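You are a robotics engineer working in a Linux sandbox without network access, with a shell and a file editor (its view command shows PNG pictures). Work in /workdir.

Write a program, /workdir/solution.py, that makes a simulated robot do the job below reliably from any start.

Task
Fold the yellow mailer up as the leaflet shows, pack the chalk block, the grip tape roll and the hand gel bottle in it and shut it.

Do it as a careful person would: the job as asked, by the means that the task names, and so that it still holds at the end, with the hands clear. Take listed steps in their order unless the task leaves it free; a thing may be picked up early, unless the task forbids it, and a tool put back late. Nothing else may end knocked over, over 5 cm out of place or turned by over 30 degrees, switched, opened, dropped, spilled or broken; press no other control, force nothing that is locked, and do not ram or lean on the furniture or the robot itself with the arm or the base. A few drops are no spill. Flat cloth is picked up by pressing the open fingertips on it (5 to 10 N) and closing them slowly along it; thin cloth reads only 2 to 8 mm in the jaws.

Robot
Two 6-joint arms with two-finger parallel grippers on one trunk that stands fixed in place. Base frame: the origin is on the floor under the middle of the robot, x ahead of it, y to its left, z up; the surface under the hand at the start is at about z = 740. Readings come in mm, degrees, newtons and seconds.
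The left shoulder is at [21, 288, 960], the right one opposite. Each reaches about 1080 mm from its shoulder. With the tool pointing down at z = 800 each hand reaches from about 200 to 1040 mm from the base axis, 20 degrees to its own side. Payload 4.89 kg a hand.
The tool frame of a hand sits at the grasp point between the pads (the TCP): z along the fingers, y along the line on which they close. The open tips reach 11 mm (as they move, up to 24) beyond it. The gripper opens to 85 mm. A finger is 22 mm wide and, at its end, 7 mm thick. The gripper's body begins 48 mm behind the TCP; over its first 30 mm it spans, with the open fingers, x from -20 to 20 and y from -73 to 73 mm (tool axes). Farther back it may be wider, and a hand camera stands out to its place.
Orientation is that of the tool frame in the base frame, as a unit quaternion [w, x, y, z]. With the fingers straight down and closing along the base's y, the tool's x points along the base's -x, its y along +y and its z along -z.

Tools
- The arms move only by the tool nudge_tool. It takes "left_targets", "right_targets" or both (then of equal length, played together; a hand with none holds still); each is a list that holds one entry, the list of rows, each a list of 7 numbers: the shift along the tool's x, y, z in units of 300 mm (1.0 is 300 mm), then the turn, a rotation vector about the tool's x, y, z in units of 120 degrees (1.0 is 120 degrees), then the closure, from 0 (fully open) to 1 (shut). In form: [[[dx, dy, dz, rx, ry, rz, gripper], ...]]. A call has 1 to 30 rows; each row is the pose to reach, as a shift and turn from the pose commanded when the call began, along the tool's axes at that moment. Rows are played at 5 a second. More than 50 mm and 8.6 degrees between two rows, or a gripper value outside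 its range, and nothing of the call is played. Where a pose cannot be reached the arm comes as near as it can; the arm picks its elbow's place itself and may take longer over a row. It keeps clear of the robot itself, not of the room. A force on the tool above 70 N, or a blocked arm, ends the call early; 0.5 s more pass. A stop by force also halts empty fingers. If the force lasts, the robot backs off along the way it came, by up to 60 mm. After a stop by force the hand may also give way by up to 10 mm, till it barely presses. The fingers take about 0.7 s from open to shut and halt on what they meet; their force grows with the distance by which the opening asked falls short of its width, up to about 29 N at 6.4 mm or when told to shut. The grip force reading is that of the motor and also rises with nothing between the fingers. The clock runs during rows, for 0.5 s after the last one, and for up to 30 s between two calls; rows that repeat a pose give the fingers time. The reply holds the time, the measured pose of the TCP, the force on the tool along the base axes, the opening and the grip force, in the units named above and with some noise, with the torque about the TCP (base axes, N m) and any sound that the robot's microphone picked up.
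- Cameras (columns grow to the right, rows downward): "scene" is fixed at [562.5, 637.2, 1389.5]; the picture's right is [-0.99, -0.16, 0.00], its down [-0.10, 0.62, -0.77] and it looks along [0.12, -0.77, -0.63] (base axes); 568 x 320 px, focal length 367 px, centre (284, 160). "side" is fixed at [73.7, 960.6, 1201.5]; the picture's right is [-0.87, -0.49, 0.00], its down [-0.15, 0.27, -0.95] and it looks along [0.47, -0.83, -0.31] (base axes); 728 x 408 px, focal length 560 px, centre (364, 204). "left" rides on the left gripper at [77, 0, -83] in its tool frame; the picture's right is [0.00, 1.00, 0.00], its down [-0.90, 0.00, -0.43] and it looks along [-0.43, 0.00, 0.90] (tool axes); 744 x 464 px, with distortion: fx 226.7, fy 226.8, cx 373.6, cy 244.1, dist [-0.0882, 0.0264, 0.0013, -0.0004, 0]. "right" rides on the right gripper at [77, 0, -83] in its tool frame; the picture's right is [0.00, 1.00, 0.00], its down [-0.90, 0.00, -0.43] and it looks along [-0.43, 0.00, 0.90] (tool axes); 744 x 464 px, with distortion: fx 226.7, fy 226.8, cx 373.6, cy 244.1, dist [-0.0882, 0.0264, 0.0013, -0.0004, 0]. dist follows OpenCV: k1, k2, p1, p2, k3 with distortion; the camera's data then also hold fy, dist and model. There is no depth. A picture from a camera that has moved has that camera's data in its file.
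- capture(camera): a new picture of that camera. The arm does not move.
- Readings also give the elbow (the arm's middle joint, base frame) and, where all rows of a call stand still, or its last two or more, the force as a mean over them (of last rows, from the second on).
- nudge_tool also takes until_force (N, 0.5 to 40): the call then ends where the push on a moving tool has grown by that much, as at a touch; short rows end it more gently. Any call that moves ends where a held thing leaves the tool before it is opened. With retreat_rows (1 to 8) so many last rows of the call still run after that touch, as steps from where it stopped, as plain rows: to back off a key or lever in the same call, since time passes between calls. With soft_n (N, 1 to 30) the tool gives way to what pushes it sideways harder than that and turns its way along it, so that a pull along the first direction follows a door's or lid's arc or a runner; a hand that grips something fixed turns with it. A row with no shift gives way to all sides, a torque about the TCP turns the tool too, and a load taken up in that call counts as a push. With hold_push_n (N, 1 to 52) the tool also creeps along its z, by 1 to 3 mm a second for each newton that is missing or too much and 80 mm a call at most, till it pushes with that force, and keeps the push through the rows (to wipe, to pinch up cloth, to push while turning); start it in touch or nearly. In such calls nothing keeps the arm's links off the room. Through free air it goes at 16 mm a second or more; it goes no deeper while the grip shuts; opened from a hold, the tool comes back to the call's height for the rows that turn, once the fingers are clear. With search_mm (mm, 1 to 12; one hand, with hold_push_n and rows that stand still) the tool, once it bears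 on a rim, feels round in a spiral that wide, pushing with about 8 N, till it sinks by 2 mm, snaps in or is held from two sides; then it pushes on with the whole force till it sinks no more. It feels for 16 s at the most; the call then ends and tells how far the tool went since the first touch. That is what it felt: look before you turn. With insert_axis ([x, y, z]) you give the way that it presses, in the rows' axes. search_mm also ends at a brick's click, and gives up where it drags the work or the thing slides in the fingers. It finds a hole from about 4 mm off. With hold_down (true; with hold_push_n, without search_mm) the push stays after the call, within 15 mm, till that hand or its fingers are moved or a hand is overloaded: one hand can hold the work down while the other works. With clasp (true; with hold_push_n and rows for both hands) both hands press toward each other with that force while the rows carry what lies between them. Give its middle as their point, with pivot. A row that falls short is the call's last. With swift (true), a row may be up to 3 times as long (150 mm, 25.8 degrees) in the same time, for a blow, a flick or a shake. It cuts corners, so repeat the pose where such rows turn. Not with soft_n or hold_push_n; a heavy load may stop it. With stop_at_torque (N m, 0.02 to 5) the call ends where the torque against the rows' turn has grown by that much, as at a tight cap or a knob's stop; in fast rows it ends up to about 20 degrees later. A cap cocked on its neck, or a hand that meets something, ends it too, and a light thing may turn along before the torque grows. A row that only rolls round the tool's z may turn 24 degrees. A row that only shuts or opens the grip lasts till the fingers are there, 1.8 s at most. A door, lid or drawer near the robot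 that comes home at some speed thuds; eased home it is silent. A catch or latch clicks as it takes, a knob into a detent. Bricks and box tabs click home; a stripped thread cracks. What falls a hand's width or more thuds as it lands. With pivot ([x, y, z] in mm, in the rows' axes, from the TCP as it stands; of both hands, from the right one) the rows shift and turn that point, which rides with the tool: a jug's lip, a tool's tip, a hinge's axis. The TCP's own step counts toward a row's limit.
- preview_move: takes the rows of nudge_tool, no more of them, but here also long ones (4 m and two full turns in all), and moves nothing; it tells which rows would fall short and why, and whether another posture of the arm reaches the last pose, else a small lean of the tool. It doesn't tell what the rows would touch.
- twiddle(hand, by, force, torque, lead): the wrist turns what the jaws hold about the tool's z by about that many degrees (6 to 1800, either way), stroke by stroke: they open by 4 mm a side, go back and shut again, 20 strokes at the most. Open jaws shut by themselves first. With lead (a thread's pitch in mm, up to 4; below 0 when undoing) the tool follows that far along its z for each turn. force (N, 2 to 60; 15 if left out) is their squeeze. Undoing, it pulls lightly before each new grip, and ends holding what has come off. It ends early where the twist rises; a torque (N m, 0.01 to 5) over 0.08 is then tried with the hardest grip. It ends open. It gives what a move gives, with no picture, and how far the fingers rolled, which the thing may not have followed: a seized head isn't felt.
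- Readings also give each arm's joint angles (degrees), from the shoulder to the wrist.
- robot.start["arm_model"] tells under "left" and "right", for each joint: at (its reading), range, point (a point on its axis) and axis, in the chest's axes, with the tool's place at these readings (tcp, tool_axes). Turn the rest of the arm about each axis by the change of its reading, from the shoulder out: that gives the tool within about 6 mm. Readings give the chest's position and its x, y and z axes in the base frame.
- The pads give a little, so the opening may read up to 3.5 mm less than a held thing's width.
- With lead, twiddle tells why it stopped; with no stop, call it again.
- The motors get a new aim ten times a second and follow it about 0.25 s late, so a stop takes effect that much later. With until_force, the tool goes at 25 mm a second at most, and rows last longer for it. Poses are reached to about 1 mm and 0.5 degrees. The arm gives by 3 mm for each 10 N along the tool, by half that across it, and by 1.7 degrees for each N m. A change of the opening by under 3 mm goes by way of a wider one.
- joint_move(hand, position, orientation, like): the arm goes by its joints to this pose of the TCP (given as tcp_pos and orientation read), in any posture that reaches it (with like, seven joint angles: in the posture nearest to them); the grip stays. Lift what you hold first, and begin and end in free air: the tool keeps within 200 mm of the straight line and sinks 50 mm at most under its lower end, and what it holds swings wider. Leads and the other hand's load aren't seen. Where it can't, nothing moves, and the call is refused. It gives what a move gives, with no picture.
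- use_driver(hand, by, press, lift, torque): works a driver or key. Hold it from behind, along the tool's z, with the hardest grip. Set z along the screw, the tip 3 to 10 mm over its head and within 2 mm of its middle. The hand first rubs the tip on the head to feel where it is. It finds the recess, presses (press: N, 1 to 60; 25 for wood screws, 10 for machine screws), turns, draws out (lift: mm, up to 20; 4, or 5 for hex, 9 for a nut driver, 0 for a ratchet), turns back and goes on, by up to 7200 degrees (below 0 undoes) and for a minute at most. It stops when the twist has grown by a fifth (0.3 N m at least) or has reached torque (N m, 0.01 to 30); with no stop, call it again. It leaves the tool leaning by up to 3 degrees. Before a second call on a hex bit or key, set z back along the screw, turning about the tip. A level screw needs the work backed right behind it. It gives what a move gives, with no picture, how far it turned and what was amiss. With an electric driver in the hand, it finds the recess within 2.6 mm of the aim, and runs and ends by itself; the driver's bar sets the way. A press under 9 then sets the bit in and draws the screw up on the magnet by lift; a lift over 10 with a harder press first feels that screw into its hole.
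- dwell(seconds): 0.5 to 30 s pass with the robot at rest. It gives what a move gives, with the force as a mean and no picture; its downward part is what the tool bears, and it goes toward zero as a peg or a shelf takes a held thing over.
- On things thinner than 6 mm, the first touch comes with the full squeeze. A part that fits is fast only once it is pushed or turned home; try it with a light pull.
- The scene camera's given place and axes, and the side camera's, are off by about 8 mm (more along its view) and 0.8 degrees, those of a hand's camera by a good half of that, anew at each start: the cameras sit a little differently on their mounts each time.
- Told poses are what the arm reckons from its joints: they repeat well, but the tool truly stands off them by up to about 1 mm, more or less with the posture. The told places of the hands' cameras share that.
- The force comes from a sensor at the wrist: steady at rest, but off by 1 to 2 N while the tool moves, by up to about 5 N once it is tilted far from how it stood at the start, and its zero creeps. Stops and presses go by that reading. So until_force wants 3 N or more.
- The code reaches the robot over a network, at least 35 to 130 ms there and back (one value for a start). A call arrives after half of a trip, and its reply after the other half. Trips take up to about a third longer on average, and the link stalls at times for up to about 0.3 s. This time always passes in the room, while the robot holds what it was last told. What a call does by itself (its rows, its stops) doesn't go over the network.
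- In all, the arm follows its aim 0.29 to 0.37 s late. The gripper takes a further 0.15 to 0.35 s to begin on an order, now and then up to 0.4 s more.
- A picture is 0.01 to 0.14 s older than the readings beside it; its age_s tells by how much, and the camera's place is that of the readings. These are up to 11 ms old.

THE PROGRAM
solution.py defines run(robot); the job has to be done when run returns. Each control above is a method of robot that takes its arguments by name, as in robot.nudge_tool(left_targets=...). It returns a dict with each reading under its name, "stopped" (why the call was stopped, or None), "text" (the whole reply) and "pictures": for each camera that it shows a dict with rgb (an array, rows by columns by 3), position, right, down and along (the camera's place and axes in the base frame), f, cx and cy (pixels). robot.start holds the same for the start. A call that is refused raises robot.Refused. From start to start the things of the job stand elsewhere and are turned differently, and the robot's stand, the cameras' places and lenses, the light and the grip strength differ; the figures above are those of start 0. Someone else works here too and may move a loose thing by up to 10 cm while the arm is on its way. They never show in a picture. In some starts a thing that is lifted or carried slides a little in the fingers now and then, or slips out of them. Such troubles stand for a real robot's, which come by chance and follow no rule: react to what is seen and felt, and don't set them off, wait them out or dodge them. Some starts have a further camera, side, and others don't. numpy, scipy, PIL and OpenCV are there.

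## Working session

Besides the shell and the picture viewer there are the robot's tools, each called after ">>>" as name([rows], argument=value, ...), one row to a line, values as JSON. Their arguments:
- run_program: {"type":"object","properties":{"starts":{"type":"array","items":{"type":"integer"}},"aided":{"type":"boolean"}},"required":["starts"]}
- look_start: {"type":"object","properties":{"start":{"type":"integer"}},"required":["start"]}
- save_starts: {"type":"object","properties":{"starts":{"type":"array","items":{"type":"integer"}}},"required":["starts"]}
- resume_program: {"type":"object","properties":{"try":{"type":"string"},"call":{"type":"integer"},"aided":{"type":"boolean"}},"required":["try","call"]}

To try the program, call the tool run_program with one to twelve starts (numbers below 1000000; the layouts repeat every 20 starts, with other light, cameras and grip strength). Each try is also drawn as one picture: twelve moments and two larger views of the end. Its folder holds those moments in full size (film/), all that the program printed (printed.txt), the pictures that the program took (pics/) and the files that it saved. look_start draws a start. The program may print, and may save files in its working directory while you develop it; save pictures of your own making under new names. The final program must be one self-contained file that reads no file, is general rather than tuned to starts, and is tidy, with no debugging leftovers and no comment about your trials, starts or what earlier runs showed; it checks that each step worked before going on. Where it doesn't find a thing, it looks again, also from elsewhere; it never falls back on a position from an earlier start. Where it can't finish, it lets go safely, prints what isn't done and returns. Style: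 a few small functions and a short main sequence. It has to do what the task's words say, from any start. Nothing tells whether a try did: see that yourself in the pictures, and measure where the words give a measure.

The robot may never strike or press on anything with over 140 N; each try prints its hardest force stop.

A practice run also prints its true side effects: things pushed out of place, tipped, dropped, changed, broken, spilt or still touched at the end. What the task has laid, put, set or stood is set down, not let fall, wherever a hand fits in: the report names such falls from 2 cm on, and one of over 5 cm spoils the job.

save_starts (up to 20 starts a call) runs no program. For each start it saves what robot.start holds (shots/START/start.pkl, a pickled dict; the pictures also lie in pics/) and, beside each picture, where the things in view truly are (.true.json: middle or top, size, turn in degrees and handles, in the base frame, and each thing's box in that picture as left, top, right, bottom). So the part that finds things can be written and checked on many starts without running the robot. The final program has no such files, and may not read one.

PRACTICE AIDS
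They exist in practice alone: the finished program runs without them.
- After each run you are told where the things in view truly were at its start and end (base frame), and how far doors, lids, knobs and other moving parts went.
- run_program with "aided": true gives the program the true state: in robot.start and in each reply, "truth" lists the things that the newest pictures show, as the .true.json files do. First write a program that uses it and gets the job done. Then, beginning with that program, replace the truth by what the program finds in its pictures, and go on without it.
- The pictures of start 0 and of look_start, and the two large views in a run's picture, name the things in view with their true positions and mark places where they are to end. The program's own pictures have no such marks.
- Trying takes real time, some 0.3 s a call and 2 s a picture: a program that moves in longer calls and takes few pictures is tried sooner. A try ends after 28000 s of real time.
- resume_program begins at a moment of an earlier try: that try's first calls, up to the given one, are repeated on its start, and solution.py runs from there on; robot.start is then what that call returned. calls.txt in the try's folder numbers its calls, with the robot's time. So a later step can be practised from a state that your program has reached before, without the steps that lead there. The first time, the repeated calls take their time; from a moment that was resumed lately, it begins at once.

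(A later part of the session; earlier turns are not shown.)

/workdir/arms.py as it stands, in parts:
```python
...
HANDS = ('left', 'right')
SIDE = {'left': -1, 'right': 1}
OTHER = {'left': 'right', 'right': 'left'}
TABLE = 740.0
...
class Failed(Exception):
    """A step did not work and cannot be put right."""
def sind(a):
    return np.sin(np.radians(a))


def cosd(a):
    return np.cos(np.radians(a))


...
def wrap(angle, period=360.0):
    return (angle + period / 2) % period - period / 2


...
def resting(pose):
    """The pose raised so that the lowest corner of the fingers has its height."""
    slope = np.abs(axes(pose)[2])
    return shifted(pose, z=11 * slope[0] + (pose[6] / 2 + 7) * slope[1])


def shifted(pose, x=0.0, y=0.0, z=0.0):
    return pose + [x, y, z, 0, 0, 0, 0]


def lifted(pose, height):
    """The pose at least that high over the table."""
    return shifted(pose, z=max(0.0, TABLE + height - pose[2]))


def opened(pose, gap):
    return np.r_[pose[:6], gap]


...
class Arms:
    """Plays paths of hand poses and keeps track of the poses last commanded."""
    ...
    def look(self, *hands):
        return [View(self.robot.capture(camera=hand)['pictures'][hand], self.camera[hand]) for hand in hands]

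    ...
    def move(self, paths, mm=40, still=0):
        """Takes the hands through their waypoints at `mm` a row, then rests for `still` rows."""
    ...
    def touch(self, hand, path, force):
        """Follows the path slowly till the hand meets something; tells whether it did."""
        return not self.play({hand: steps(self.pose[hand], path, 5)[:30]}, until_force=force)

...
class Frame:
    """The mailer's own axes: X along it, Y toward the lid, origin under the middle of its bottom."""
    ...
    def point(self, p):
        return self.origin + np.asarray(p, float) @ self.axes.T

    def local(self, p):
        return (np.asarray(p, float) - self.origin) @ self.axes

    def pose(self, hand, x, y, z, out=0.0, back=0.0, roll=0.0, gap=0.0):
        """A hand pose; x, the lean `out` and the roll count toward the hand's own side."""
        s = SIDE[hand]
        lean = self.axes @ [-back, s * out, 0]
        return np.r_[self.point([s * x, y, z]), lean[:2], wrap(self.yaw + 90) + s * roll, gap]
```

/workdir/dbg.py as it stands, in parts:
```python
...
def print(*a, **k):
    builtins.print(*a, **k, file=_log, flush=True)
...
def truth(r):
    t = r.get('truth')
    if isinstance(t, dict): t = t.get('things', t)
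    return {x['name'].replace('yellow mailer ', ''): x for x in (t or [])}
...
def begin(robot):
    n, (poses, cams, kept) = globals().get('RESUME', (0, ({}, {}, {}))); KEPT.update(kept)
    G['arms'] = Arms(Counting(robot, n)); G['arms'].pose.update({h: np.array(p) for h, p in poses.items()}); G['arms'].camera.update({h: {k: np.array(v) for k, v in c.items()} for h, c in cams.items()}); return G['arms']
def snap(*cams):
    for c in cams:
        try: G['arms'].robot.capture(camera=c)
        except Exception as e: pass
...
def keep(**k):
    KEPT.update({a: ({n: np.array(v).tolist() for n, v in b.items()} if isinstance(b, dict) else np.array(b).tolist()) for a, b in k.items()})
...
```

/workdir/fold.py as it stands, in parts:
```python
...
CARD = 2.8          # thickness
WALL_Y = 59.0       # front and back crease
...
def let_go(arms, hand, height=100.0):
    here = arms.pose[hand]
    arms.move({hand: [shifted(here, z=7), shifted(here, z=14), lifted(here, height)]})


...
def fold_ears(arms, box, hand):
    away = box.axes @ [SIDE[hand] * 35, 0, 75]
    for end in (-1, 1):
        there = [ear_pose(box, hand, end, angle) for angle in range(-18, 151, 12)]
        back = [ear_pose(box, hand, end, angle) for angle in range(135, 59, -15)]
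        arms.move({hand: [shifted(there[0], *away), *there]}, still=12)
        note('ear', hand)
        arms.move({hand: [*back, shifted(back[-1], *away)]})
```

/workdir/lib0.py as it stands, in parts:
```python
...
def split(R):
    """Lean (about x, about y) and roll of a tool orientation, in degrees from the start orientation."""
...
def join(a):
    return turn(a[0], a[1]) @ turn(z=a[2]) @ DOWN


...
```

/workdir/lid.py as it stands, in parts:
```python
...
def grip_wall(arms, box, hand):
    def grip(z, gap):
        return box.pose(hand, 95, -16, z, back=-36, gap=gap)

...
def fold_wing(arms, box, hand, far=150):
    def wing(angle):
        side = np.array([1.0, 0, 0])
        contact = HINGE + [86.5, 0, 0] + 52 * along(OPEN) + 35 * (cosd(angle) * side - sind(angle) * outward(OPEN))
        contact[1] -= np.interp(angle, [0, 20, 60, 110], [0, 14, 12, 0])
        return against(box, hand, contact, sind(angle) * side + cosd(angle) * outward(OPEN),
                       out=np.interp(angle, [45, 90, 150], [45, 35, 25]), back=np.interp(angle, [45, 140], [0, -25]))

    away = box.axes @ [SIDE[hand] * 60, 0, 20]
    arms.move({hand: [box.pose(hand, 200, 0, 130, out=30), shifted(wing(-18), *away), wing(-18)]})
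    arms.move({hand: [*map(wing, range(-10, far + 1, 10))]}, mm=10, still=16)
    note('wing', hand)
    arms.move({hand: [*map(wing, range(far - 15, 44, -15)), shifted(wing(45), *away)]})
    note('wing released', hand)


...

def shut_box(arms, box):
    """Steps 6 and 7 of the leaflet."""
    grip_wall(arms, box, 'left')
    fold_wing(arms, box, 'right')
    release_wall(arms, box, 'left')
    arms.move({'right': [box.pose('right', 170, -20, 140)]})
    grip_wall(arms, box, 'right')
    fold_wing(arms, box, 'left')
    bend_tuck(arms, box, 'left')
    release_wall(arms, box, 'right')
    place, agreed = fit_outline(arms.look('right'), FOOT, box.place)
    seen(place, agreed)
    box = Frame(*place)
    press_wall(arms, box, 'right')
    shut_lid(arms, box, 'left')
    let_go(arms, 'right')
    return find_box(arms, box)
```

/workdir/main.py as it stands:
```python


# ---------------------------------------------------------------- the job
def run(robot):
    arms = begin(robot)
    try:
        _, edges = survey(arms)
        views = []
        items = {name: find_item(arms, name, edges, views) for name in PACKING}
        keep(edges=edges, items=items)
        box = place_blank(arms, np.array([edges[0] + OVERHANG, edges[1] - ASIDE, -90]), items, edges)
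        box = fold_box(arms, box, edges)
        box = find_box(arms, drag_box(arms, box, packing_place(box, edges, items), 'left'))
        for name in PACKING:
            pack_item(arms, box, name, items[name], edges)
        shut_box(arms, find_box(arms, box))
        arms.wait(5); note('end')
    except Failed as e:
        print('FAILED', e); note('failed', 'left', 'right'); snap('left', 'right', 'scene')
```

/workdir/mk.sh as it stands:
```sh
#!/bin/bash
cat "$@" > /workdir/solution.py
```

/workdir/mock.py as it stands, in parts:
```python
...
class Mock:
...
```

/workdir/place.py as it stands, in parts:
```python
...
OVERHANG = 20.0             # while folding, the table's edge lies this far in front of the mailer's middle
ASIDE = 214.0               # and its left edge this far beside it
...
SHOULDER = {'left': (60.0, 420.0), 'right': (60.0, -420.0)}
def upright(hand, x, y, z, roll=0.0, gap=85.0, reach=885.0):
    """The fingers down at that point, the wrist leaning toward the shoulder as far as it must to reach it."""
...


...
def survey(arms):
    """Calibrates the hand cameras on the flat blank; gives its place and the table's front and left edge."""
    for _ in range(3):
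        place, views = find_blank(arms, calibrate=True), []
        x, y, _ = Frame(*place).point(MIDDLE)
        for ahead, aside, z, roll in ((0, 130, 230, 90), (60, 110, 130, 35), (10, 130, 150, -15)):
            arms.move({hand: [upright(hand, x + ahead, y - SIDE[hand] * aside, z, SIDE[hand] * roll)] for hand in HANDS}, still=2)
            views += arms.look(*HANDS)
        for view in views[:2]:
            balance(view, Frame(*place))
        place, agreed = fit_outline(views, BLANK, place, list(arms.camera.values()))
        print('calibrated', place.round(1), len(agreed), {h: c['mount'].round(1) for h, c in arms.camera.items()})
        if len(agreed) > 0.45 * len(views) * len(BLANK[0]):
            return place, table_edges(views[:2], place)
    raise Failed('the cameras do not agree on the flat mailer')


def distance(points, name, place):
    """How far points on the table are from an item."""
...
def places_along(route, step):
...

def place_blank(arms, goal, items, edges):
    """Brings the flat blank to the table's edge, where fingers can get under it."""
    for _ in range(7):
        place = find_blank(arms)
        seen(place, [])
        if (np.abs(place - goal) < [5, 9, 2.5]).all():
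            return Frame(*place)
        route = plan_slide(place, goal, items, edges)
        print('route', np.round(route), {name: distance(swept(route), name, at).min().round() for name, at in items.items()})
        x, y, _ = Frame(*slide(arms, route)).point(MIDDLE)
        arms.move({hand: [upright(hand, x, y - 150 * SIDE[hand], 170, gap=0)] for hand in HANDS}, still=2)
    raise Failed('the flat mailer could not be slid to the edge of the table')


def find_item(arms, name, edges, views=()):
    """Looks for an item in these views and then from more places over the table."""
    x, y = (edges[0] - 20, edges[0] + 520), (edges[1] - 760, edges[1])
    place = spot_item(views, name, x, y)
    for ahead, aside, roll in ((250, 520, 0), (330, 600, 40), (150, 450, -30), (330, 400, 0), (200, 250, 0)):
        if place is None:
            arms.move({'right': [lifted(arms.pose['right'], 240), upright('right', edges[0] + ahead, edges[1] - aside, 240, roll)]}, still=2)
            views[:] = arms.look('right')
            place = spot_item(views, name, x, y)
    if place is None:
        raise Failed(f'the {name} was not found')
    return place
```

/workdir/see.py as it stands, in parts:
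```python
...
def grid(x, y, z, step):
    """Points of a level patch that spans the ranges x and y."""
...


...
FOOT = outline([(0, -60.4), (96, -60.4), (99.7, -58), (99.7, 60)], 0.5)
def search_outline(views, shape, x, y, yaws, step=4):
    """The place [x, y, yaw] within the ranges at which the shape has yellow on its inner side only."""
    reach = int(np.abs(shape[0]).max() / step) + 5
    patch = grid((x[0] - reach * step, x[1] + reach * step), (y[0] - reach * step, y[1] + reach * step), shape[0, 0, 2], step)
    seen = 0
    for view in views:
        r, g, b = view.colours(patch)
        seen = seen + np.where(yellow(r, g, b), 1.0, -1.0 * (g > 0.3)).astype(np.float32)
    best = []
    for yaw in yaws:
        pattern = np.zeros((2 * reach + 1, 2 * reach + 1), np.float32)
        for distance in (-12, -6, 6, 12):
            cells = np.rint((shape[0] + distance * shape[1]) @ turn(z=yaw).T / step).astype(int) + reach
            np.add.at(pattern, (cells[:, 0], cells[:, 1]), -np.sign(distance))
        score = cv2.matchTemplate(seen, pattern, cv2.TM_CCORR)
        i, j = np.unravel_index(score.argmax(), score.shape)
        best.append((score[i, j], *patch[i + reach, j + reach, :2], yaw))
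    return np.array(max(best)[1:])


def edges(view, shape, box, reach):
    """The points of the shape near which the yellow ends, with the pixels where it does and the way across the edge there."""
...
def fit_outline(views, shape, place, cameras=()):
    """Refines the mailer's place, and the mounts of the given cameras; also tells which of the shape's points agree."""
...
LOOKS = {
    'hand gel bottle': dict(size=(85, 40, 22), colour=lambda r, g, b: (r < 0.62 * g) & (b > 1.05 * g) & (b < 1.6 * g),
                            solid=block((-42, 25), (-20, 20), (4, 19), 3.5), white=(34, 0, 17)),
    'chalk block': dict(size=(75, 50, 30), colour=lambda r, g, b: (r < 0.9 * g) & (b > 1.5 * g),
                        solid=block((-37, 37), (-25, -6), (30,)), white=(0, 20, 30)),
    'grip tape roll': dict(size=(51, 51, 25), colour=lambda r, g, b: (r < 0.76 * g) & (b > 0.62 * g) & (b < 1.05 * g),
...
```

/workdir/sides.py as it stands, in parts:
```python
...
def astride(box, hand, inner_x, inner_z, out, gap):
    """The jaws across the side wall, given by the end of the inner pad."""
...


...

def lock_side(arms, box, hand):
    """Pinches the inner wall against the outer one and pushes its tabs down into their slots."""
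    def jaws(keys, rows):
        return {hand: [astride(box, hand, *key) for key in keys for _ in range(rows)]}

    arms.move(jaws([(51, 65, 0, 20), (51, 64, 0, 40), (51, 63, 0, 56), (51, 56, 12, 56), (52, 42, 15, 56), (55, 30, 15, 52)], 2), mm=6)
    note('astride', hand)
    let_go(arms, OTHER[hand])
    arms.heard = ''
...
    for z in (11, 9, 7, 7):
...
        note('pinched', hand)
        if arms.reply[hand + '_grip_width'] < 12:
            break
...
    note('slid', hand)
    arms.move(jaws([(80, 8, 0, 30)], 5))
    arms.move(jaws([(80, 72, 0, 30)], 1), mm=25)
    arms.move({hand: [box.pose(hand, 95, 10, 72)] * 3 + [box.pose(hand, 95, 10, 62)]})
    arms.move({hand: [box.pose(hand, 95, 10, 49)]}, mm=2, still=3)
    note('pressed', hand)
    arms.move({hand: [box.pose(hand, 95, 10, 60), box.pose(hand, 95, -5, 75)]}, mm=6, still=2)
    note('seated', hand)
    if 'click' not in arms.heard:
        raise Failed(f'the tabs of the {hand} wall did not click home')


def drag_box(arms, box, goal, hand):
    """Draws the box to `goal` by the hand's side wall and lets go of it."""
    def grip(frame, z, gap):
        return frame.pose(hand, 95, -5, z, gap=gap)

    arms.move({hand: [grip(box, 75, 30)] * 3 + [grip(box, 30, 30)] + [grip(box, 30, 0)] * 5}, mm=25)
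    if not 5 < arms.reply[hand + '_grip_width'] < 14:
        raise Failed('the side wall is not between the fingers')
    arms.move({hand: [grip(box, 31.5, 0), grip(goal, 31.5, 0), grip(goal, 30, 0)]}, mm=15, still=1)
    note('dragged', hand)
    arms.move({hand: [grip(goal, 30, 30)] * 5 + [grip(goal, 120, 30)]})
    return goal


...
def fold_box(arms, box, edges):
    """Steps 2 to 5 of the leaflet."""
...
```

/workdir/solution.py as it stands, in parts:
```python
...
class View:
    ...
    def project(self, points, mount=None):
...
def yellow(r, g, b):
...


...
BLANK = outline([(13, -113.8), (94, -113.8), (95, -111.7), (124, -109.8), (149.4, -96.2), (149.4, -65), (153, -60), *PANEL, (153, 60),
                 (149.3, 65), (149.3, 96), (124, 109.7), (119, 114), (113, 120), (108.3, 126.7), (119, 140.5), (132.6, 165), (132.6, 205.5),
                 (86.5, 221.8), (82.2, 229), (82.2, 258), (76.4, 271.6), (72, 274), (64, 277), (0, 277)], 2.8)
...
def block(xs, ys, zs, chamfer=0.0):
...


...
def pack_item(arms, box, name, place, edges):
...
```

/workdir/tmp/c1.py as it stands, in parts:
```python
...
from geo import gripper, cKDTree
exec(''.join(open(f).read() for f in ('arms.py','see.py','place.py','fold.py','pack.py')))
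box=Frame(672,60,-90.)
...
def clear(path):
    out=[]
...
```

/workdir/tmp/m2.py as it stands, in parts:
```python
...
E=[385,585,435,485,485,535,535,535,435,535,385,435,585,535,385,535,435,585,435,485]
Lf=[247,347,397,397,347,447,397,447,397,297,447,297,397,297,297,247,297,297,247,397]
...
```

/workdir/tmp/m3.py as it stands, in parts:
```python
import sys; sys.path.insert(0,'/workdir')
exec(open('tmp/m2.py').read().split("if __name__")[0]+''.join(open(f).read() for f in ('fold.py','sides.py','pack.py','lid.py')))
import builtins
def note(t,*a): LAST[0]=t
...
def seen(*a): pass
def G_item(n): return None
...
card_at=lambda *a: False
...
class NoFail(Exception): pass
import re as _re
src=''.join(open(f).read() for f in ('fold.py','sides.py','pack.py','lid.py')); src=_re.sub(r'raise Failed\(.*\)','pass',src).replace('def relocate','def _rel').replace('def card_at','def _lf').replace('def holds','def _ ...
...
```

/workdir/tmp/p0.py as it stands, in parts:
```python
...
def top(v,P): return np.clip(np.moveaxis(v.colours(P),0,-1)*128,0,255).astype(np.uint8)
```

View /workdir/tmp/sheet.png

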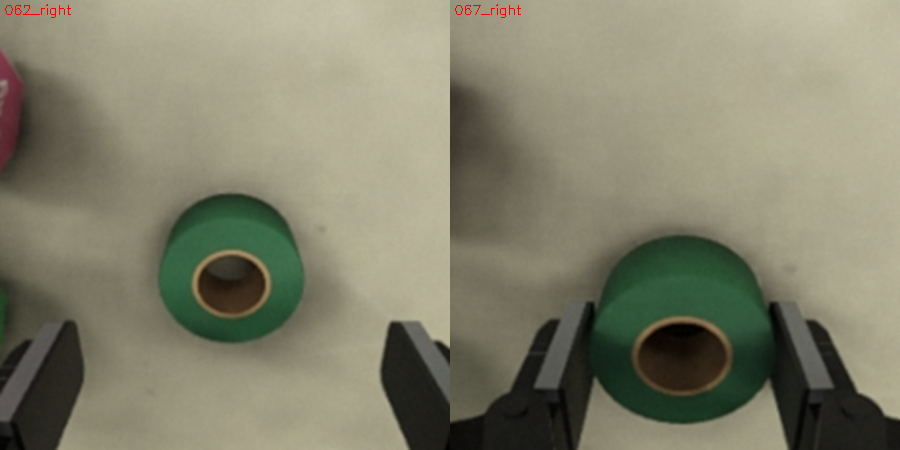

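```bash
cd /workdir && cp pack.py old/pack_037.py && cat > pack.py <<'E'


# ---------------------------------------------------------------- packing
GATE = 255.0        # this far beside the box's middle, the hand passes the upright lid and its wings
GRIP_HEIGHT = 4.0   # of the finger ends on an item
# turn of the jaws in the box, X and Y at which the item is set down, X to which it is then pushed
PACKING = {'hand gel bottle': (0, -28, 7, -57), 'chalk block': (0, 14, 7, -9), 'grip tape roll': (90, 49, -3, 49)}


def room(box, place):
    """How far a place on the table is from the open box and its wings."""
    return np.linalg.norm(np.maximum(np.abs(box.local([*place[:2], TABLE])[:2] - [0, 12]) - [132, 74], 0))


def is_inside(box, place):
    return (np.abs(box.local([*place[:2], TABLE])[:2]) < [90, WALL_Y]).all()


def is_packed(box, name, place):
    (_, _, y, x), (length, width, _) = PACKING[name], LOOKS[name]['size']
    straight = length == width or abs(wrap(place[2] - box.yaw - 90, 180)) < 8
    return straight and (np.abs(box.local([*place[:2], TABLE])[:2] - [x, y]) < [7, 11]).all()


def packing_place(box, edges, items):
    """A place on the table for the open box, in easy reach of both hands and with room round the items outside it."""
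    def cost(goal):
        way = np.vstack([Frame(*p).point(grid((-100, 101), (-62, 63), -TABLE, 25)) for p in places_along([box.place, goal], 20)])
        margins = [(room(Frame(*goal), at) - 120, distance(way, name, at).min() - 20) for name, at in items.items()]
        return abs(goal[1] - 20) + abs(goal[0] - 560) / 2 + np.sum(np.minimum(margins, 0) ** 2)

    return Frame(*min((np.array([x, y, -90]) for x in np.arange(max(edges[0] + 80, 540), edges[0] + 240, 20)
                       for y in np.arange(-20, edges[1] - 190, 20)), key=cost))


def find_box(arms, box, *hands):
    """Finds the folded box by the foot of its walls; the given hands go beside it for that."""
    for _ in range(3):
        arms.move({hand: [lifted(arms.pose[hand], 130), box.pose(hand, 200, -70, 130, out=20)] for hand in hands}, still=2)
        views = arms.look(*HANDS)
        place, agreed = fit_outline(views, FOOT, box.place)
        seen(place, agreed)
        if len(agreed) > 0.6 * len(FOOT[0]):
            return Frame(*place)
        x, y, yaw = box.place
        box = Frame(*search_outline(views, FOOT, (x - 120, x + 120), (y - 120, y + 120), np.arange(yaw - 45, yaw + 46, 3)))
    raise Failed('the box is not where it was left')


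def round_lid(box, start, end):
    """Waypoints from one pose of the right hand to another, beside the upright lid unless they are close together."""
    corners = [shifted(pose, *(box.axes @ [max(0.0, GATE - box.local(pose[:3])[0]), 0, 0])) for pose in (start, end)]
    return [start, end] if np.linalg.norm(start[:2] - end[:2]) < 80 else [start, *corners, end]


def grasp_pose(box, name, place, z, play):
    """The right hand across the item with that much play, its camera toward its shoulder."""
    away = place[:2] - SHOULDER['right']
    length, width, _ = LOOKS[name]['size']
    roll = box.yaw + 90 + PACKING[name][0] if is_inside(box, place) else np.degrees(np.arctan2(away[1], away[0]))
    if length != width:
        roll += wrap(place[2] - roll, 180)
    return resting(upright('right', *place[:2], z, roll, width + play, reach=900))


def holds(arms, name):
    return abs(arms.reply['right_grip_width'] - LOOKS[name]['size'][1] + 1) < 3.5


def grip(arms, box, name, place):
    """Goes down round the item, shuts the fingers and lifts it a little; tells whether it is held."""
    floor, play = (CARD, 9) if is_inside(box, place) else (0, 14)
    arms.touch('right', [grasp_pose(box, name, place, z, play) for z in (48, floor + GRIP_HEIGHT)], 10)
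    low = arms.pose['right']
    if low[2] > TABLE + floor + LOOKS[name]['size'][2] - 8:
        return False
    tight = opened(low, low[6] - play - 7)
    arms.move({'right': [tight] * 5 + [shifted(tight, z=6)]}, still=1)
    note('gripped', 'right')
    if holds(arms, name):
        return True
    arms.move({'right': [low]}, still=4)
    return False


def put_in(arms, box, name):
    """Carries the held item round the lid, sets it down in the box and pushes it to its place."""
    def inside(x, z, gap, pitch=0.0):
        return box.pose('right', x, y, z, out=-pitch * sind(spin), back=pitch * cosd(spin), roll=spin, gap=gap)

    (spin, x, y, goal), width, held = PACKING[name], LOOKS[name]['size'][1], lifted(arms.pose['right'], 85)
    pitch = held[3:5] @ [-sind(held[5]), cosd(held[5])]
    if not is_inside(box, held):
        arms.move({'right': round_lid(box, held, inside(GATE, 85, held[6], pitch))})
        box, held = find_box(arms, box, 'left'), arms.pose['right']
    arms.move({'right': [held, inside(x, 85, held[6], pitch)]}, still=1)
    note('over', 'right')
    if holds(arms, name):
        arms.move({'right': [inside(x, 36, held[6], pitch)]}, mm=25)
        arms.touch('right', [inside(x, GRIP_HEIGHT - 1, held[6], pitch)], 4)
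        note('down', 'right')
    if holds(arms, name):
        free = opened(arms.pose['right'], width + 6)
        arms.move({'right': [free] * 5 + [lifted(free, 75)]}, mm=20)
        if goal != x:
            start, end = x + width / 2 + 21, goal + width / 2 + 12.5
            arms.move({'right': [inside(start, 70, 0)] * 4 + [inside(start, 40, 0)]}, mm=20)
            if not arms.touch('right', [inside(start, 8, 0)], 6):
                arms.move({'right': [inside(end, 8, 0), inside(end, 8, 0), inside(end + 6, 10, 0)]}, mm=6)
    arms.move({'right': [lifted(arms.pose['right'], 100), box.pose('right', 0, 10, 100, gap=85)]}, still=4)
    return box


def pack(arms, box, items, edges):
    """Packs the items in turn; whatever is not seen in its place afterwards is found and gripped anew."""
    for _ in range(16):
        loose = {name: place for name, place in items.items() if not is_packed(box, name, place)}
        if not loose:
            return box
        name, place = next(iter(loose.items()))
        if room(box, place) < 70 and not is_inside(box, place):
            goal = packing_place(box, edges, {name: at for name, at in loose.items() if not is_inside(box, at)})
            before, box = box, find_box(arms, drag_box(arms, box, goal, 'left'), 'left')
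            items = {name: at + (box.place - before.place) * is_inside(before, at) for name, at in items.items()}
        over = grasp_pose(box, name, place, 62, 22)
        arms.move({'right': round_lid(box, lifted(arms.pose['right'], 110), lifted(over, 110)) + [over]}, still=2)
        items[name] = find_item(arms, name, edges, arms.look('right'))
        print('item', name, place.round(1), items[name].round(1), G_item(name))
        if np.abs(grasp_pose(box, name, items[name], 62, 22) - arms.pose['right']).max() < 8 and grip(arms, box, name, items[name]):
            box = put_in(arms, box, name)
            views = arms.look('right')
            for other in [other for other in items if other == name or is_inside(box, items[other])]:
                items[other] = find_item(arms, other, edges, views)
                print('lies', other, box.local([*items[other][:2], TABLE]).round(1), items[other].round(1), G_item(other))
        keep(items=items)
    raise Failed('the things do not all lie in their places in the box')
E
python3 - <<'E'
def sub(f,a,b):
    s=open(f).read(); assert s.count(a)==1,(f,a,s.count(a)); open(f,'w').write(s.replace(a,b))
sub('see.py',"reach = int(np.abs(shape[0]).max() / step) + 5","reach = int(np.linalg.norm(shape[0], axis=1).max() / step) + 5")
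sub('place.py',"(330, 400, 0), (200, 250, 0))","(330, 400, 0), (200, 380, 30))")
sub('place.py','''def place_blank(arms, goal, items, edges):
    """Brings the flat blank to the table's edge, where fingers can get under it."""
''','''def folding_place(edges):
    """At the table's edge, where fingers can get under the blank, and no farther left than the right wrist can pass the left shoulder."""
    x = edges[0] + OVERHANG
    return np.array([x, min(edges[1] - ASIDE, 343 - np.sqrt(max(0.0, 222 ** 2 - (x - 305) ** 2))), -90])


def place_blank(arms, items, edges):
    goal = folding_place(edges)
''')
sub('lid.py',"return find_box(arms, box)","return find_box(arms, box, *HANDS)")
sub('main.py','''place_blank(arms, np.array([edges[0] + OVERHANG, edges[1] - ASIDE, -90]), items, edges)''','place_blank(arms, items, edges)')
sub('main.py','''        box = find_box(arms, drag_box(arms, box, packing_place(box, edges, items), 'left'))
        for name in PACKING:
            pack_item(arms, box, name, items[name], edges)
        shut_box(arms, find_box(arms, box))
''','''        box = find_box(arms, drag_box(arms, box, packing_place(box, edges, items), 'left'), *HANDS)
        box = pack(arms, box, items, edges)
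        shut_box(arms, find_box(arms, box, *HANDS))
''')
sub('sides.py',"    def grip(frame, z, gap):\n        return frame.pose(hand, 95, -5, z, gap=gap)","    def jaws(frame, z, gap):\n        return frame.pose(hand, 95, -5, z, gap=gap)")
s=open('sides.py').read().replace('grip(box,','jaws(box,').replace('grip(goal,','jaws(goal,'); open('sides.py','w').write(s)
s=open('lid.py').read().replace('def grip(z','def jaws(z').replace('[grip(','[jaws(').replace(' grip(',' jaws('); open('lid.py','w').write(s)
E
grep -n "grip(" lid.py sides.py; grep -n "dragged" runs/037_start12/log.txt | cut -c1-60; sed -n 155,162p runs/037_start12/calls.txt
```

```text
51:#136 dragged t314 | r [86 -7 30] d[-0.2 -0.2 -0.2] F[ 0.5
62:#157 dragged t378 | l [28 53 30] d[-0.3  0.5  0.1] F[-0. 
155 369.8 s nudge_tool
156 374.2 s nudge_tool
157 377.6 s nudge_tool
158 380.4 s nudge_tool
159 382.6 s nudge_tool
160 382.7 s capture
161 382.9 s capture
162 386.7 s nudge_tool
```

```bash
cd /workdir && python3 - <<'E'
def sub(f,a,b):
    s=open(f).read(); assert s.count(a)==1,(f,a,s.count(a)); open(f,'w').write(s.replace(a,b))
s=open('sides.py').read()
a=s.index('def lock_side'); b=s.index('def drag_box')
s=s[:a]+'''def pinch_side(arms, box, hand):
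    """Pinches the inner wall against the outer one and draws its tabs down into their slots; tells whether it came upright."""
    def jaws(keys, rows):
        return {hand: [astride(box, hand, *key) for key in keys for _ in range(rows)]}

    arms.move(jaws([(51, 65, 0, 20), (51, 64, 0, 40), (51, 63, 0, 56), (51, 56, 12, 56), (52, 42, 15, 56), (55, 30, 15, 52)], 2), mm=6)
    note('astride', hand)
    let_go(arms, OTHER[hand])
    arms.move(jaws([(62, 24, 8, 42), (68, 18, 4, 35)], 3))
    for z in (11, 9, 7, 7):
        arms.move(jaws([(74, z + 3, 2, 28), (80, z, 0, 21), (85, z, 0, 16), (88, z, 0, 12), (91.5, z, 0, 6.5)], 3), still=2)
        note('pinched', hand)
        closed = arms.reply[hand + '_grip_width'] < 12
        if closed:
            arms.move(jaws([(91.5, z - 10, 0, 6.5)], 1), mm=2, still=3)
            note('slid', hand)
            break
    arms.move(jaws([(80, 10, 0, 26), (62, 14, 0, 46)], 3))
    arms.move(jaws([(62, 72, 0, 46)], 1), mm=25)
    return closed


def lock_side(arms, box, hand):
    """Brings the tabs of a rolled side wall home and presses on its top."""
    arms.heard = ''
    for _ in range(3):
        if pinch_side(arms, box, hand):
            arms.move({hand: [box.pose(hand, 95, 10, 72)] * 4 + [box.pose(hand, 95, 10, 62)]})
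            arms.move({hand: [box.pose(hand, 95, 10, 49)]}, mm=2, still=3)
            note('pressed', hand)
            arms.move({hand: [box.pose(hand, 95, 10, 60), box.pose(hand, 95, -5, 75)]}, mm=6, still=2)
            note('seated', hand)
            if 'click' in arms.heard:
                return
    raise Failed(f'the tabs of the {hand} wall did not click home')


'''+s[b:]
open('sides.py','w').write(s)
sub('fold.py','''        arms.move({hand: [*back, shifted(back[-1], *away)]})''','''        arms.move({hand: [*back, shifted(back[-1], *away)]})
    arms.move({hand: [box.pose(hand, 175, 40, 125, out=20)]}, still=2)
    view, = arms.look(hand)
    print('ears', [card_at(view, box, SIDE[hand] * 132, y, 32) for y in (-66, 66)])
    if any(card_at(view, box, SIDE[hand] * 132, y, 32) for y in (-66, 66)):
        print('CHECK'); 0 and Failed(f'the {hand} ears did not stay folded in')''')
sub('lid.py','''    arms.move({hand: [*map(wing, range(far - 15, 44, -15)), shifted(wing(45), *away)]})
    note('wing released', hand)
''','''    arms.move({hand: [*map(wing, range(far - 15, 44, -15)), shifted(wing(45), *away), box.pose(hand, 180, -20, 140)]}, still=2)
    note('wing released', hand)
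    if card_at(*arms.look(hand), box, SIDE[hand] * 108, 68, 90):
        print('CHECK'); 0 and Failed(f'the {hand} wing did not stay folded in')
''')
sub('lid.py','''    arms.move({'right': [box.pose('right', 170, -20, 140)]})
''','')
sub('lid.py','''def shut_box(arms, box):''','''def sticks_out(view, box):
    """Whether the view shows card round the outline of the shut box."""
    def cover(x, y, z):
        corners = cv2.convexHull(np.rint(view.project(box.point(block((-x, x), (-y, y + 4), (0, z))))).astype(np.int32))
        return cv2.fillConvexPoly(np.zeros(view.picture['rgb'].shape[:2], np.uint8), corners, 1).astype(bool)

    around = view.picture['rgb'][cover(120, 85, 80) & ~cover(103, 67, 63)] / view.camera['table']
    print('sticks out', yellow(*around.T).mean().round(4), len(around))
    return yellow(*around.T).mean() > 0.01


def shut_box(arms, box):''')
sub('lid.py','''    return find_box(arms, box, *HANDS)''','''    box = find_box(arms, box, *HANDS)
    if any([sticks_out(view, box) for view in arms.look(*HANDS)]):
        raise Failed('the lid is not shut with its wings and tuck inside')''')
E
cat > main.py <<'E'


# ---------------------------------------------------------------- the job
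def withdraw(arms):
    """Sets down or lets go of whatever the hands hold and takes them clear."""
    for hand in HANDS:
        width = arms.reply[hand + '_grip_width']
        if width > arms.pose[hand][6] + 2:
            if width > 30:
                arms.touch(hand, [shifted(arms.pose[hand], z=TABLE + 3 - arms.pose[hand][2])], 4)
            arms.move({hand: [opened(arms.pose[hand], min(width + 12, 85))]}, still=4)
    for hand in HANDS:
        let_go(arms, hand, 240)


def run(robot):
    arms, undone = begin(robot), ['folded', 'packed', 'shut']
    try:
        edges, views = survey(arms), []
        items = {name: find_item(arms, name, edges, views) for name in PACKING}
        keep(edges=edges, items=items)
        box = fold_box(arms, place_blank(arms, items, edges), edges)
        undone.remove('folded')
        box = find_box(arms, drag_box(arms, box, packing_place(box, edges, items), 'left'), *HANDS)
        box = pack(arms, box, items, edges)
        undone.remove('packed')
        shut_box(arms, find_box(arms, box, *HANDS))
        print('The mailer is folded, packed and shut.')
        note('end')
    except (Failed, robot.Refused) as reason:
        print(f'Not done: the mailer is not {", not ".join(undone)}; {reason}.')
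        note('failed', 'left', 'right'); snap('left', 'right', 'scene')
        with contextlib.suppress(Failed, robot.Refused):
            withdraw(arms)
E
sed -i 's/^import re$/import contextlib\nimport re/' arms.py
sed -i "s/return place, table_edges(views\[:2\], place)/return table_edges(views[:2], place)/; s/gives its place and the table's front/gives the table's front/" place.py
./mk.sh $(cat parts.txt) dbg.py main.py; python3 -m pyflakes solution.py 2>&1 | head; python3 -c "import ast;ast.parse(open('solution.py').read())"
cat > tmp/m4.py <<'E'
exec(open('tmp/m3.py').read().split("for i in map")[0])
grip_=grip
for i in map(int,sys.argv[1:]):
    T=truth(i); P=lambda n: np.array([*T[n]['centre'][:2],T[n]['yaw']]); items={n:P(n) for n in LOOKS}; edges=(E[i],Lf[i]); box=Frame(*folding_place(edges))
    m=Mock(i,every=6); arms=Arms(m); builtins.print('==',i,edges,box.place.round(),{n:distance(box.point(BLANK[0]),n,p).min().round() for n,p in items.items()}); print=lambda *a:None; keep=lambda **k:None
    sticks_out=lambda *a:False
    def find_item(a,n,*k):
        if a.pose['right'][6]==85 and abs(a.pose['right'][2]-840)<1: return np.r_[PB.point([PACKING[n][3],PACKING[n][2],0])[:2],0.]
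        return items[n]
    arms.move({hand: [upright(hand, box.place[0]+50, box.place[1] - 150 * SIDE[hand], 170, gap=0)] for hand in HANDS})
    lock_side=lambda a,b,h: (pinch_side(a,b,h),a.move({h:[b.pose(h,95,-5,75)]}))
    box=fold_box(arms,box,edges); PB=g=packing_place(box,edges,items); builtins.print('  left side at',box.place.round(),'pack at',g.place)
    box=find_box(arms,drag_box(arms,box,g,'left'),*HANDS)
    box=pack(arms,box,items,edges)
    shut_box(arms,find_box(arms,box,*HANDS)); builtins.print('  t',round(m.st['t']),m.n)
E
grep -n "look" tmp/m2.py; timeout 500 python3 tmp/m4.py 10 12 2>&1 | cut -c1-170 | awk '{k=$2} k!=p||/==|  t |Error|File/{print} {p=k}' | head -40
```

```text
python3.13: No module named pyflakes
7:Arms.look=lambda s,*h: None
== 10 (385, 447) [405. 145. -90.] {'hand gel bottle': np.float64(90.0), 'chalk block': np.float64(67.0), 'grip tape roll': np.float64(166.0)}
     after held #29 {'right near': ([121.0, 90.0, 936.0], 121)}
     after front 150 #31 {'right near': ([183.0, 35.0, 1071.0], 127)}
Traceback (most recent call last):
  File "/workdir/tmp/m4.py", line 12, in <module>
    box=fold_box(arms,box,edges); PB=g=packing_place(box,edges,items); builtins.print('  left side at',box.place.round(),'pack at',g.place)
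  File "<string>", line 280, in fold_box
  File "<string>", line 160, in fold_ears
TypeError: cannot unpack non-iterable NoneType object
```

```bash
cd /workdir && sed -i 's/Arms.look=lambda s,\*h: None/Arms.look=lambda s,*h: [None]*len(h)/' tmp/m2.py; timeout 500 python3 tmp/m4.py 10 12 2>&1 | cut -c1-170 | awk '{k=$2} k!=p||/==|  t |Error|File/{print} {p=k}' | head -40
```

```text
== 10 (385, 447) [405. 145. -90.] {'hand gel bottle': np.float64(90.0), 'chalk block': np.float64(67.0), 'grip tape roll': np.float64(166.0)}
     after held #29 {'right near': ([121.0, 90.0, 936.0], 121)}
     after front 150 #31 {'right near': ([183.0, 35.0, 1071.0], 127)}
     after held #46 {'left near': ([375.0, 351.0, 1009.0], 152)}
     after ear #48 {'left near': ([372.0, 368.0, 1034.0], 151)}
     after front nudged #64 {'right near': ([185.0, -19.0, 921.0], 136)}
     after held #83 {'left near': ([185.0, 120.0, 921.0], 149)}
  left side at [405. -43. -90.] pack at [540 180 -90]
     after wing released #142 {'left near': ([349.0, 380.0, 1119.0], 151)}
  t 505 177
== 12 (585, 397) [605. 183. -90.] {'hand gel bottle': np.float64(242.0), 'chalk block': np.float64(98.0), 'grip tape roll': np.float64(196.0)}
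  left side at [605. 183. -90.] pack at [665  60 -90]
  t 503 177
```

```bash
cd /workdir && ./mk.sh $(cat parts.txt) dbg.py main.py
```

```text
(no output)
```

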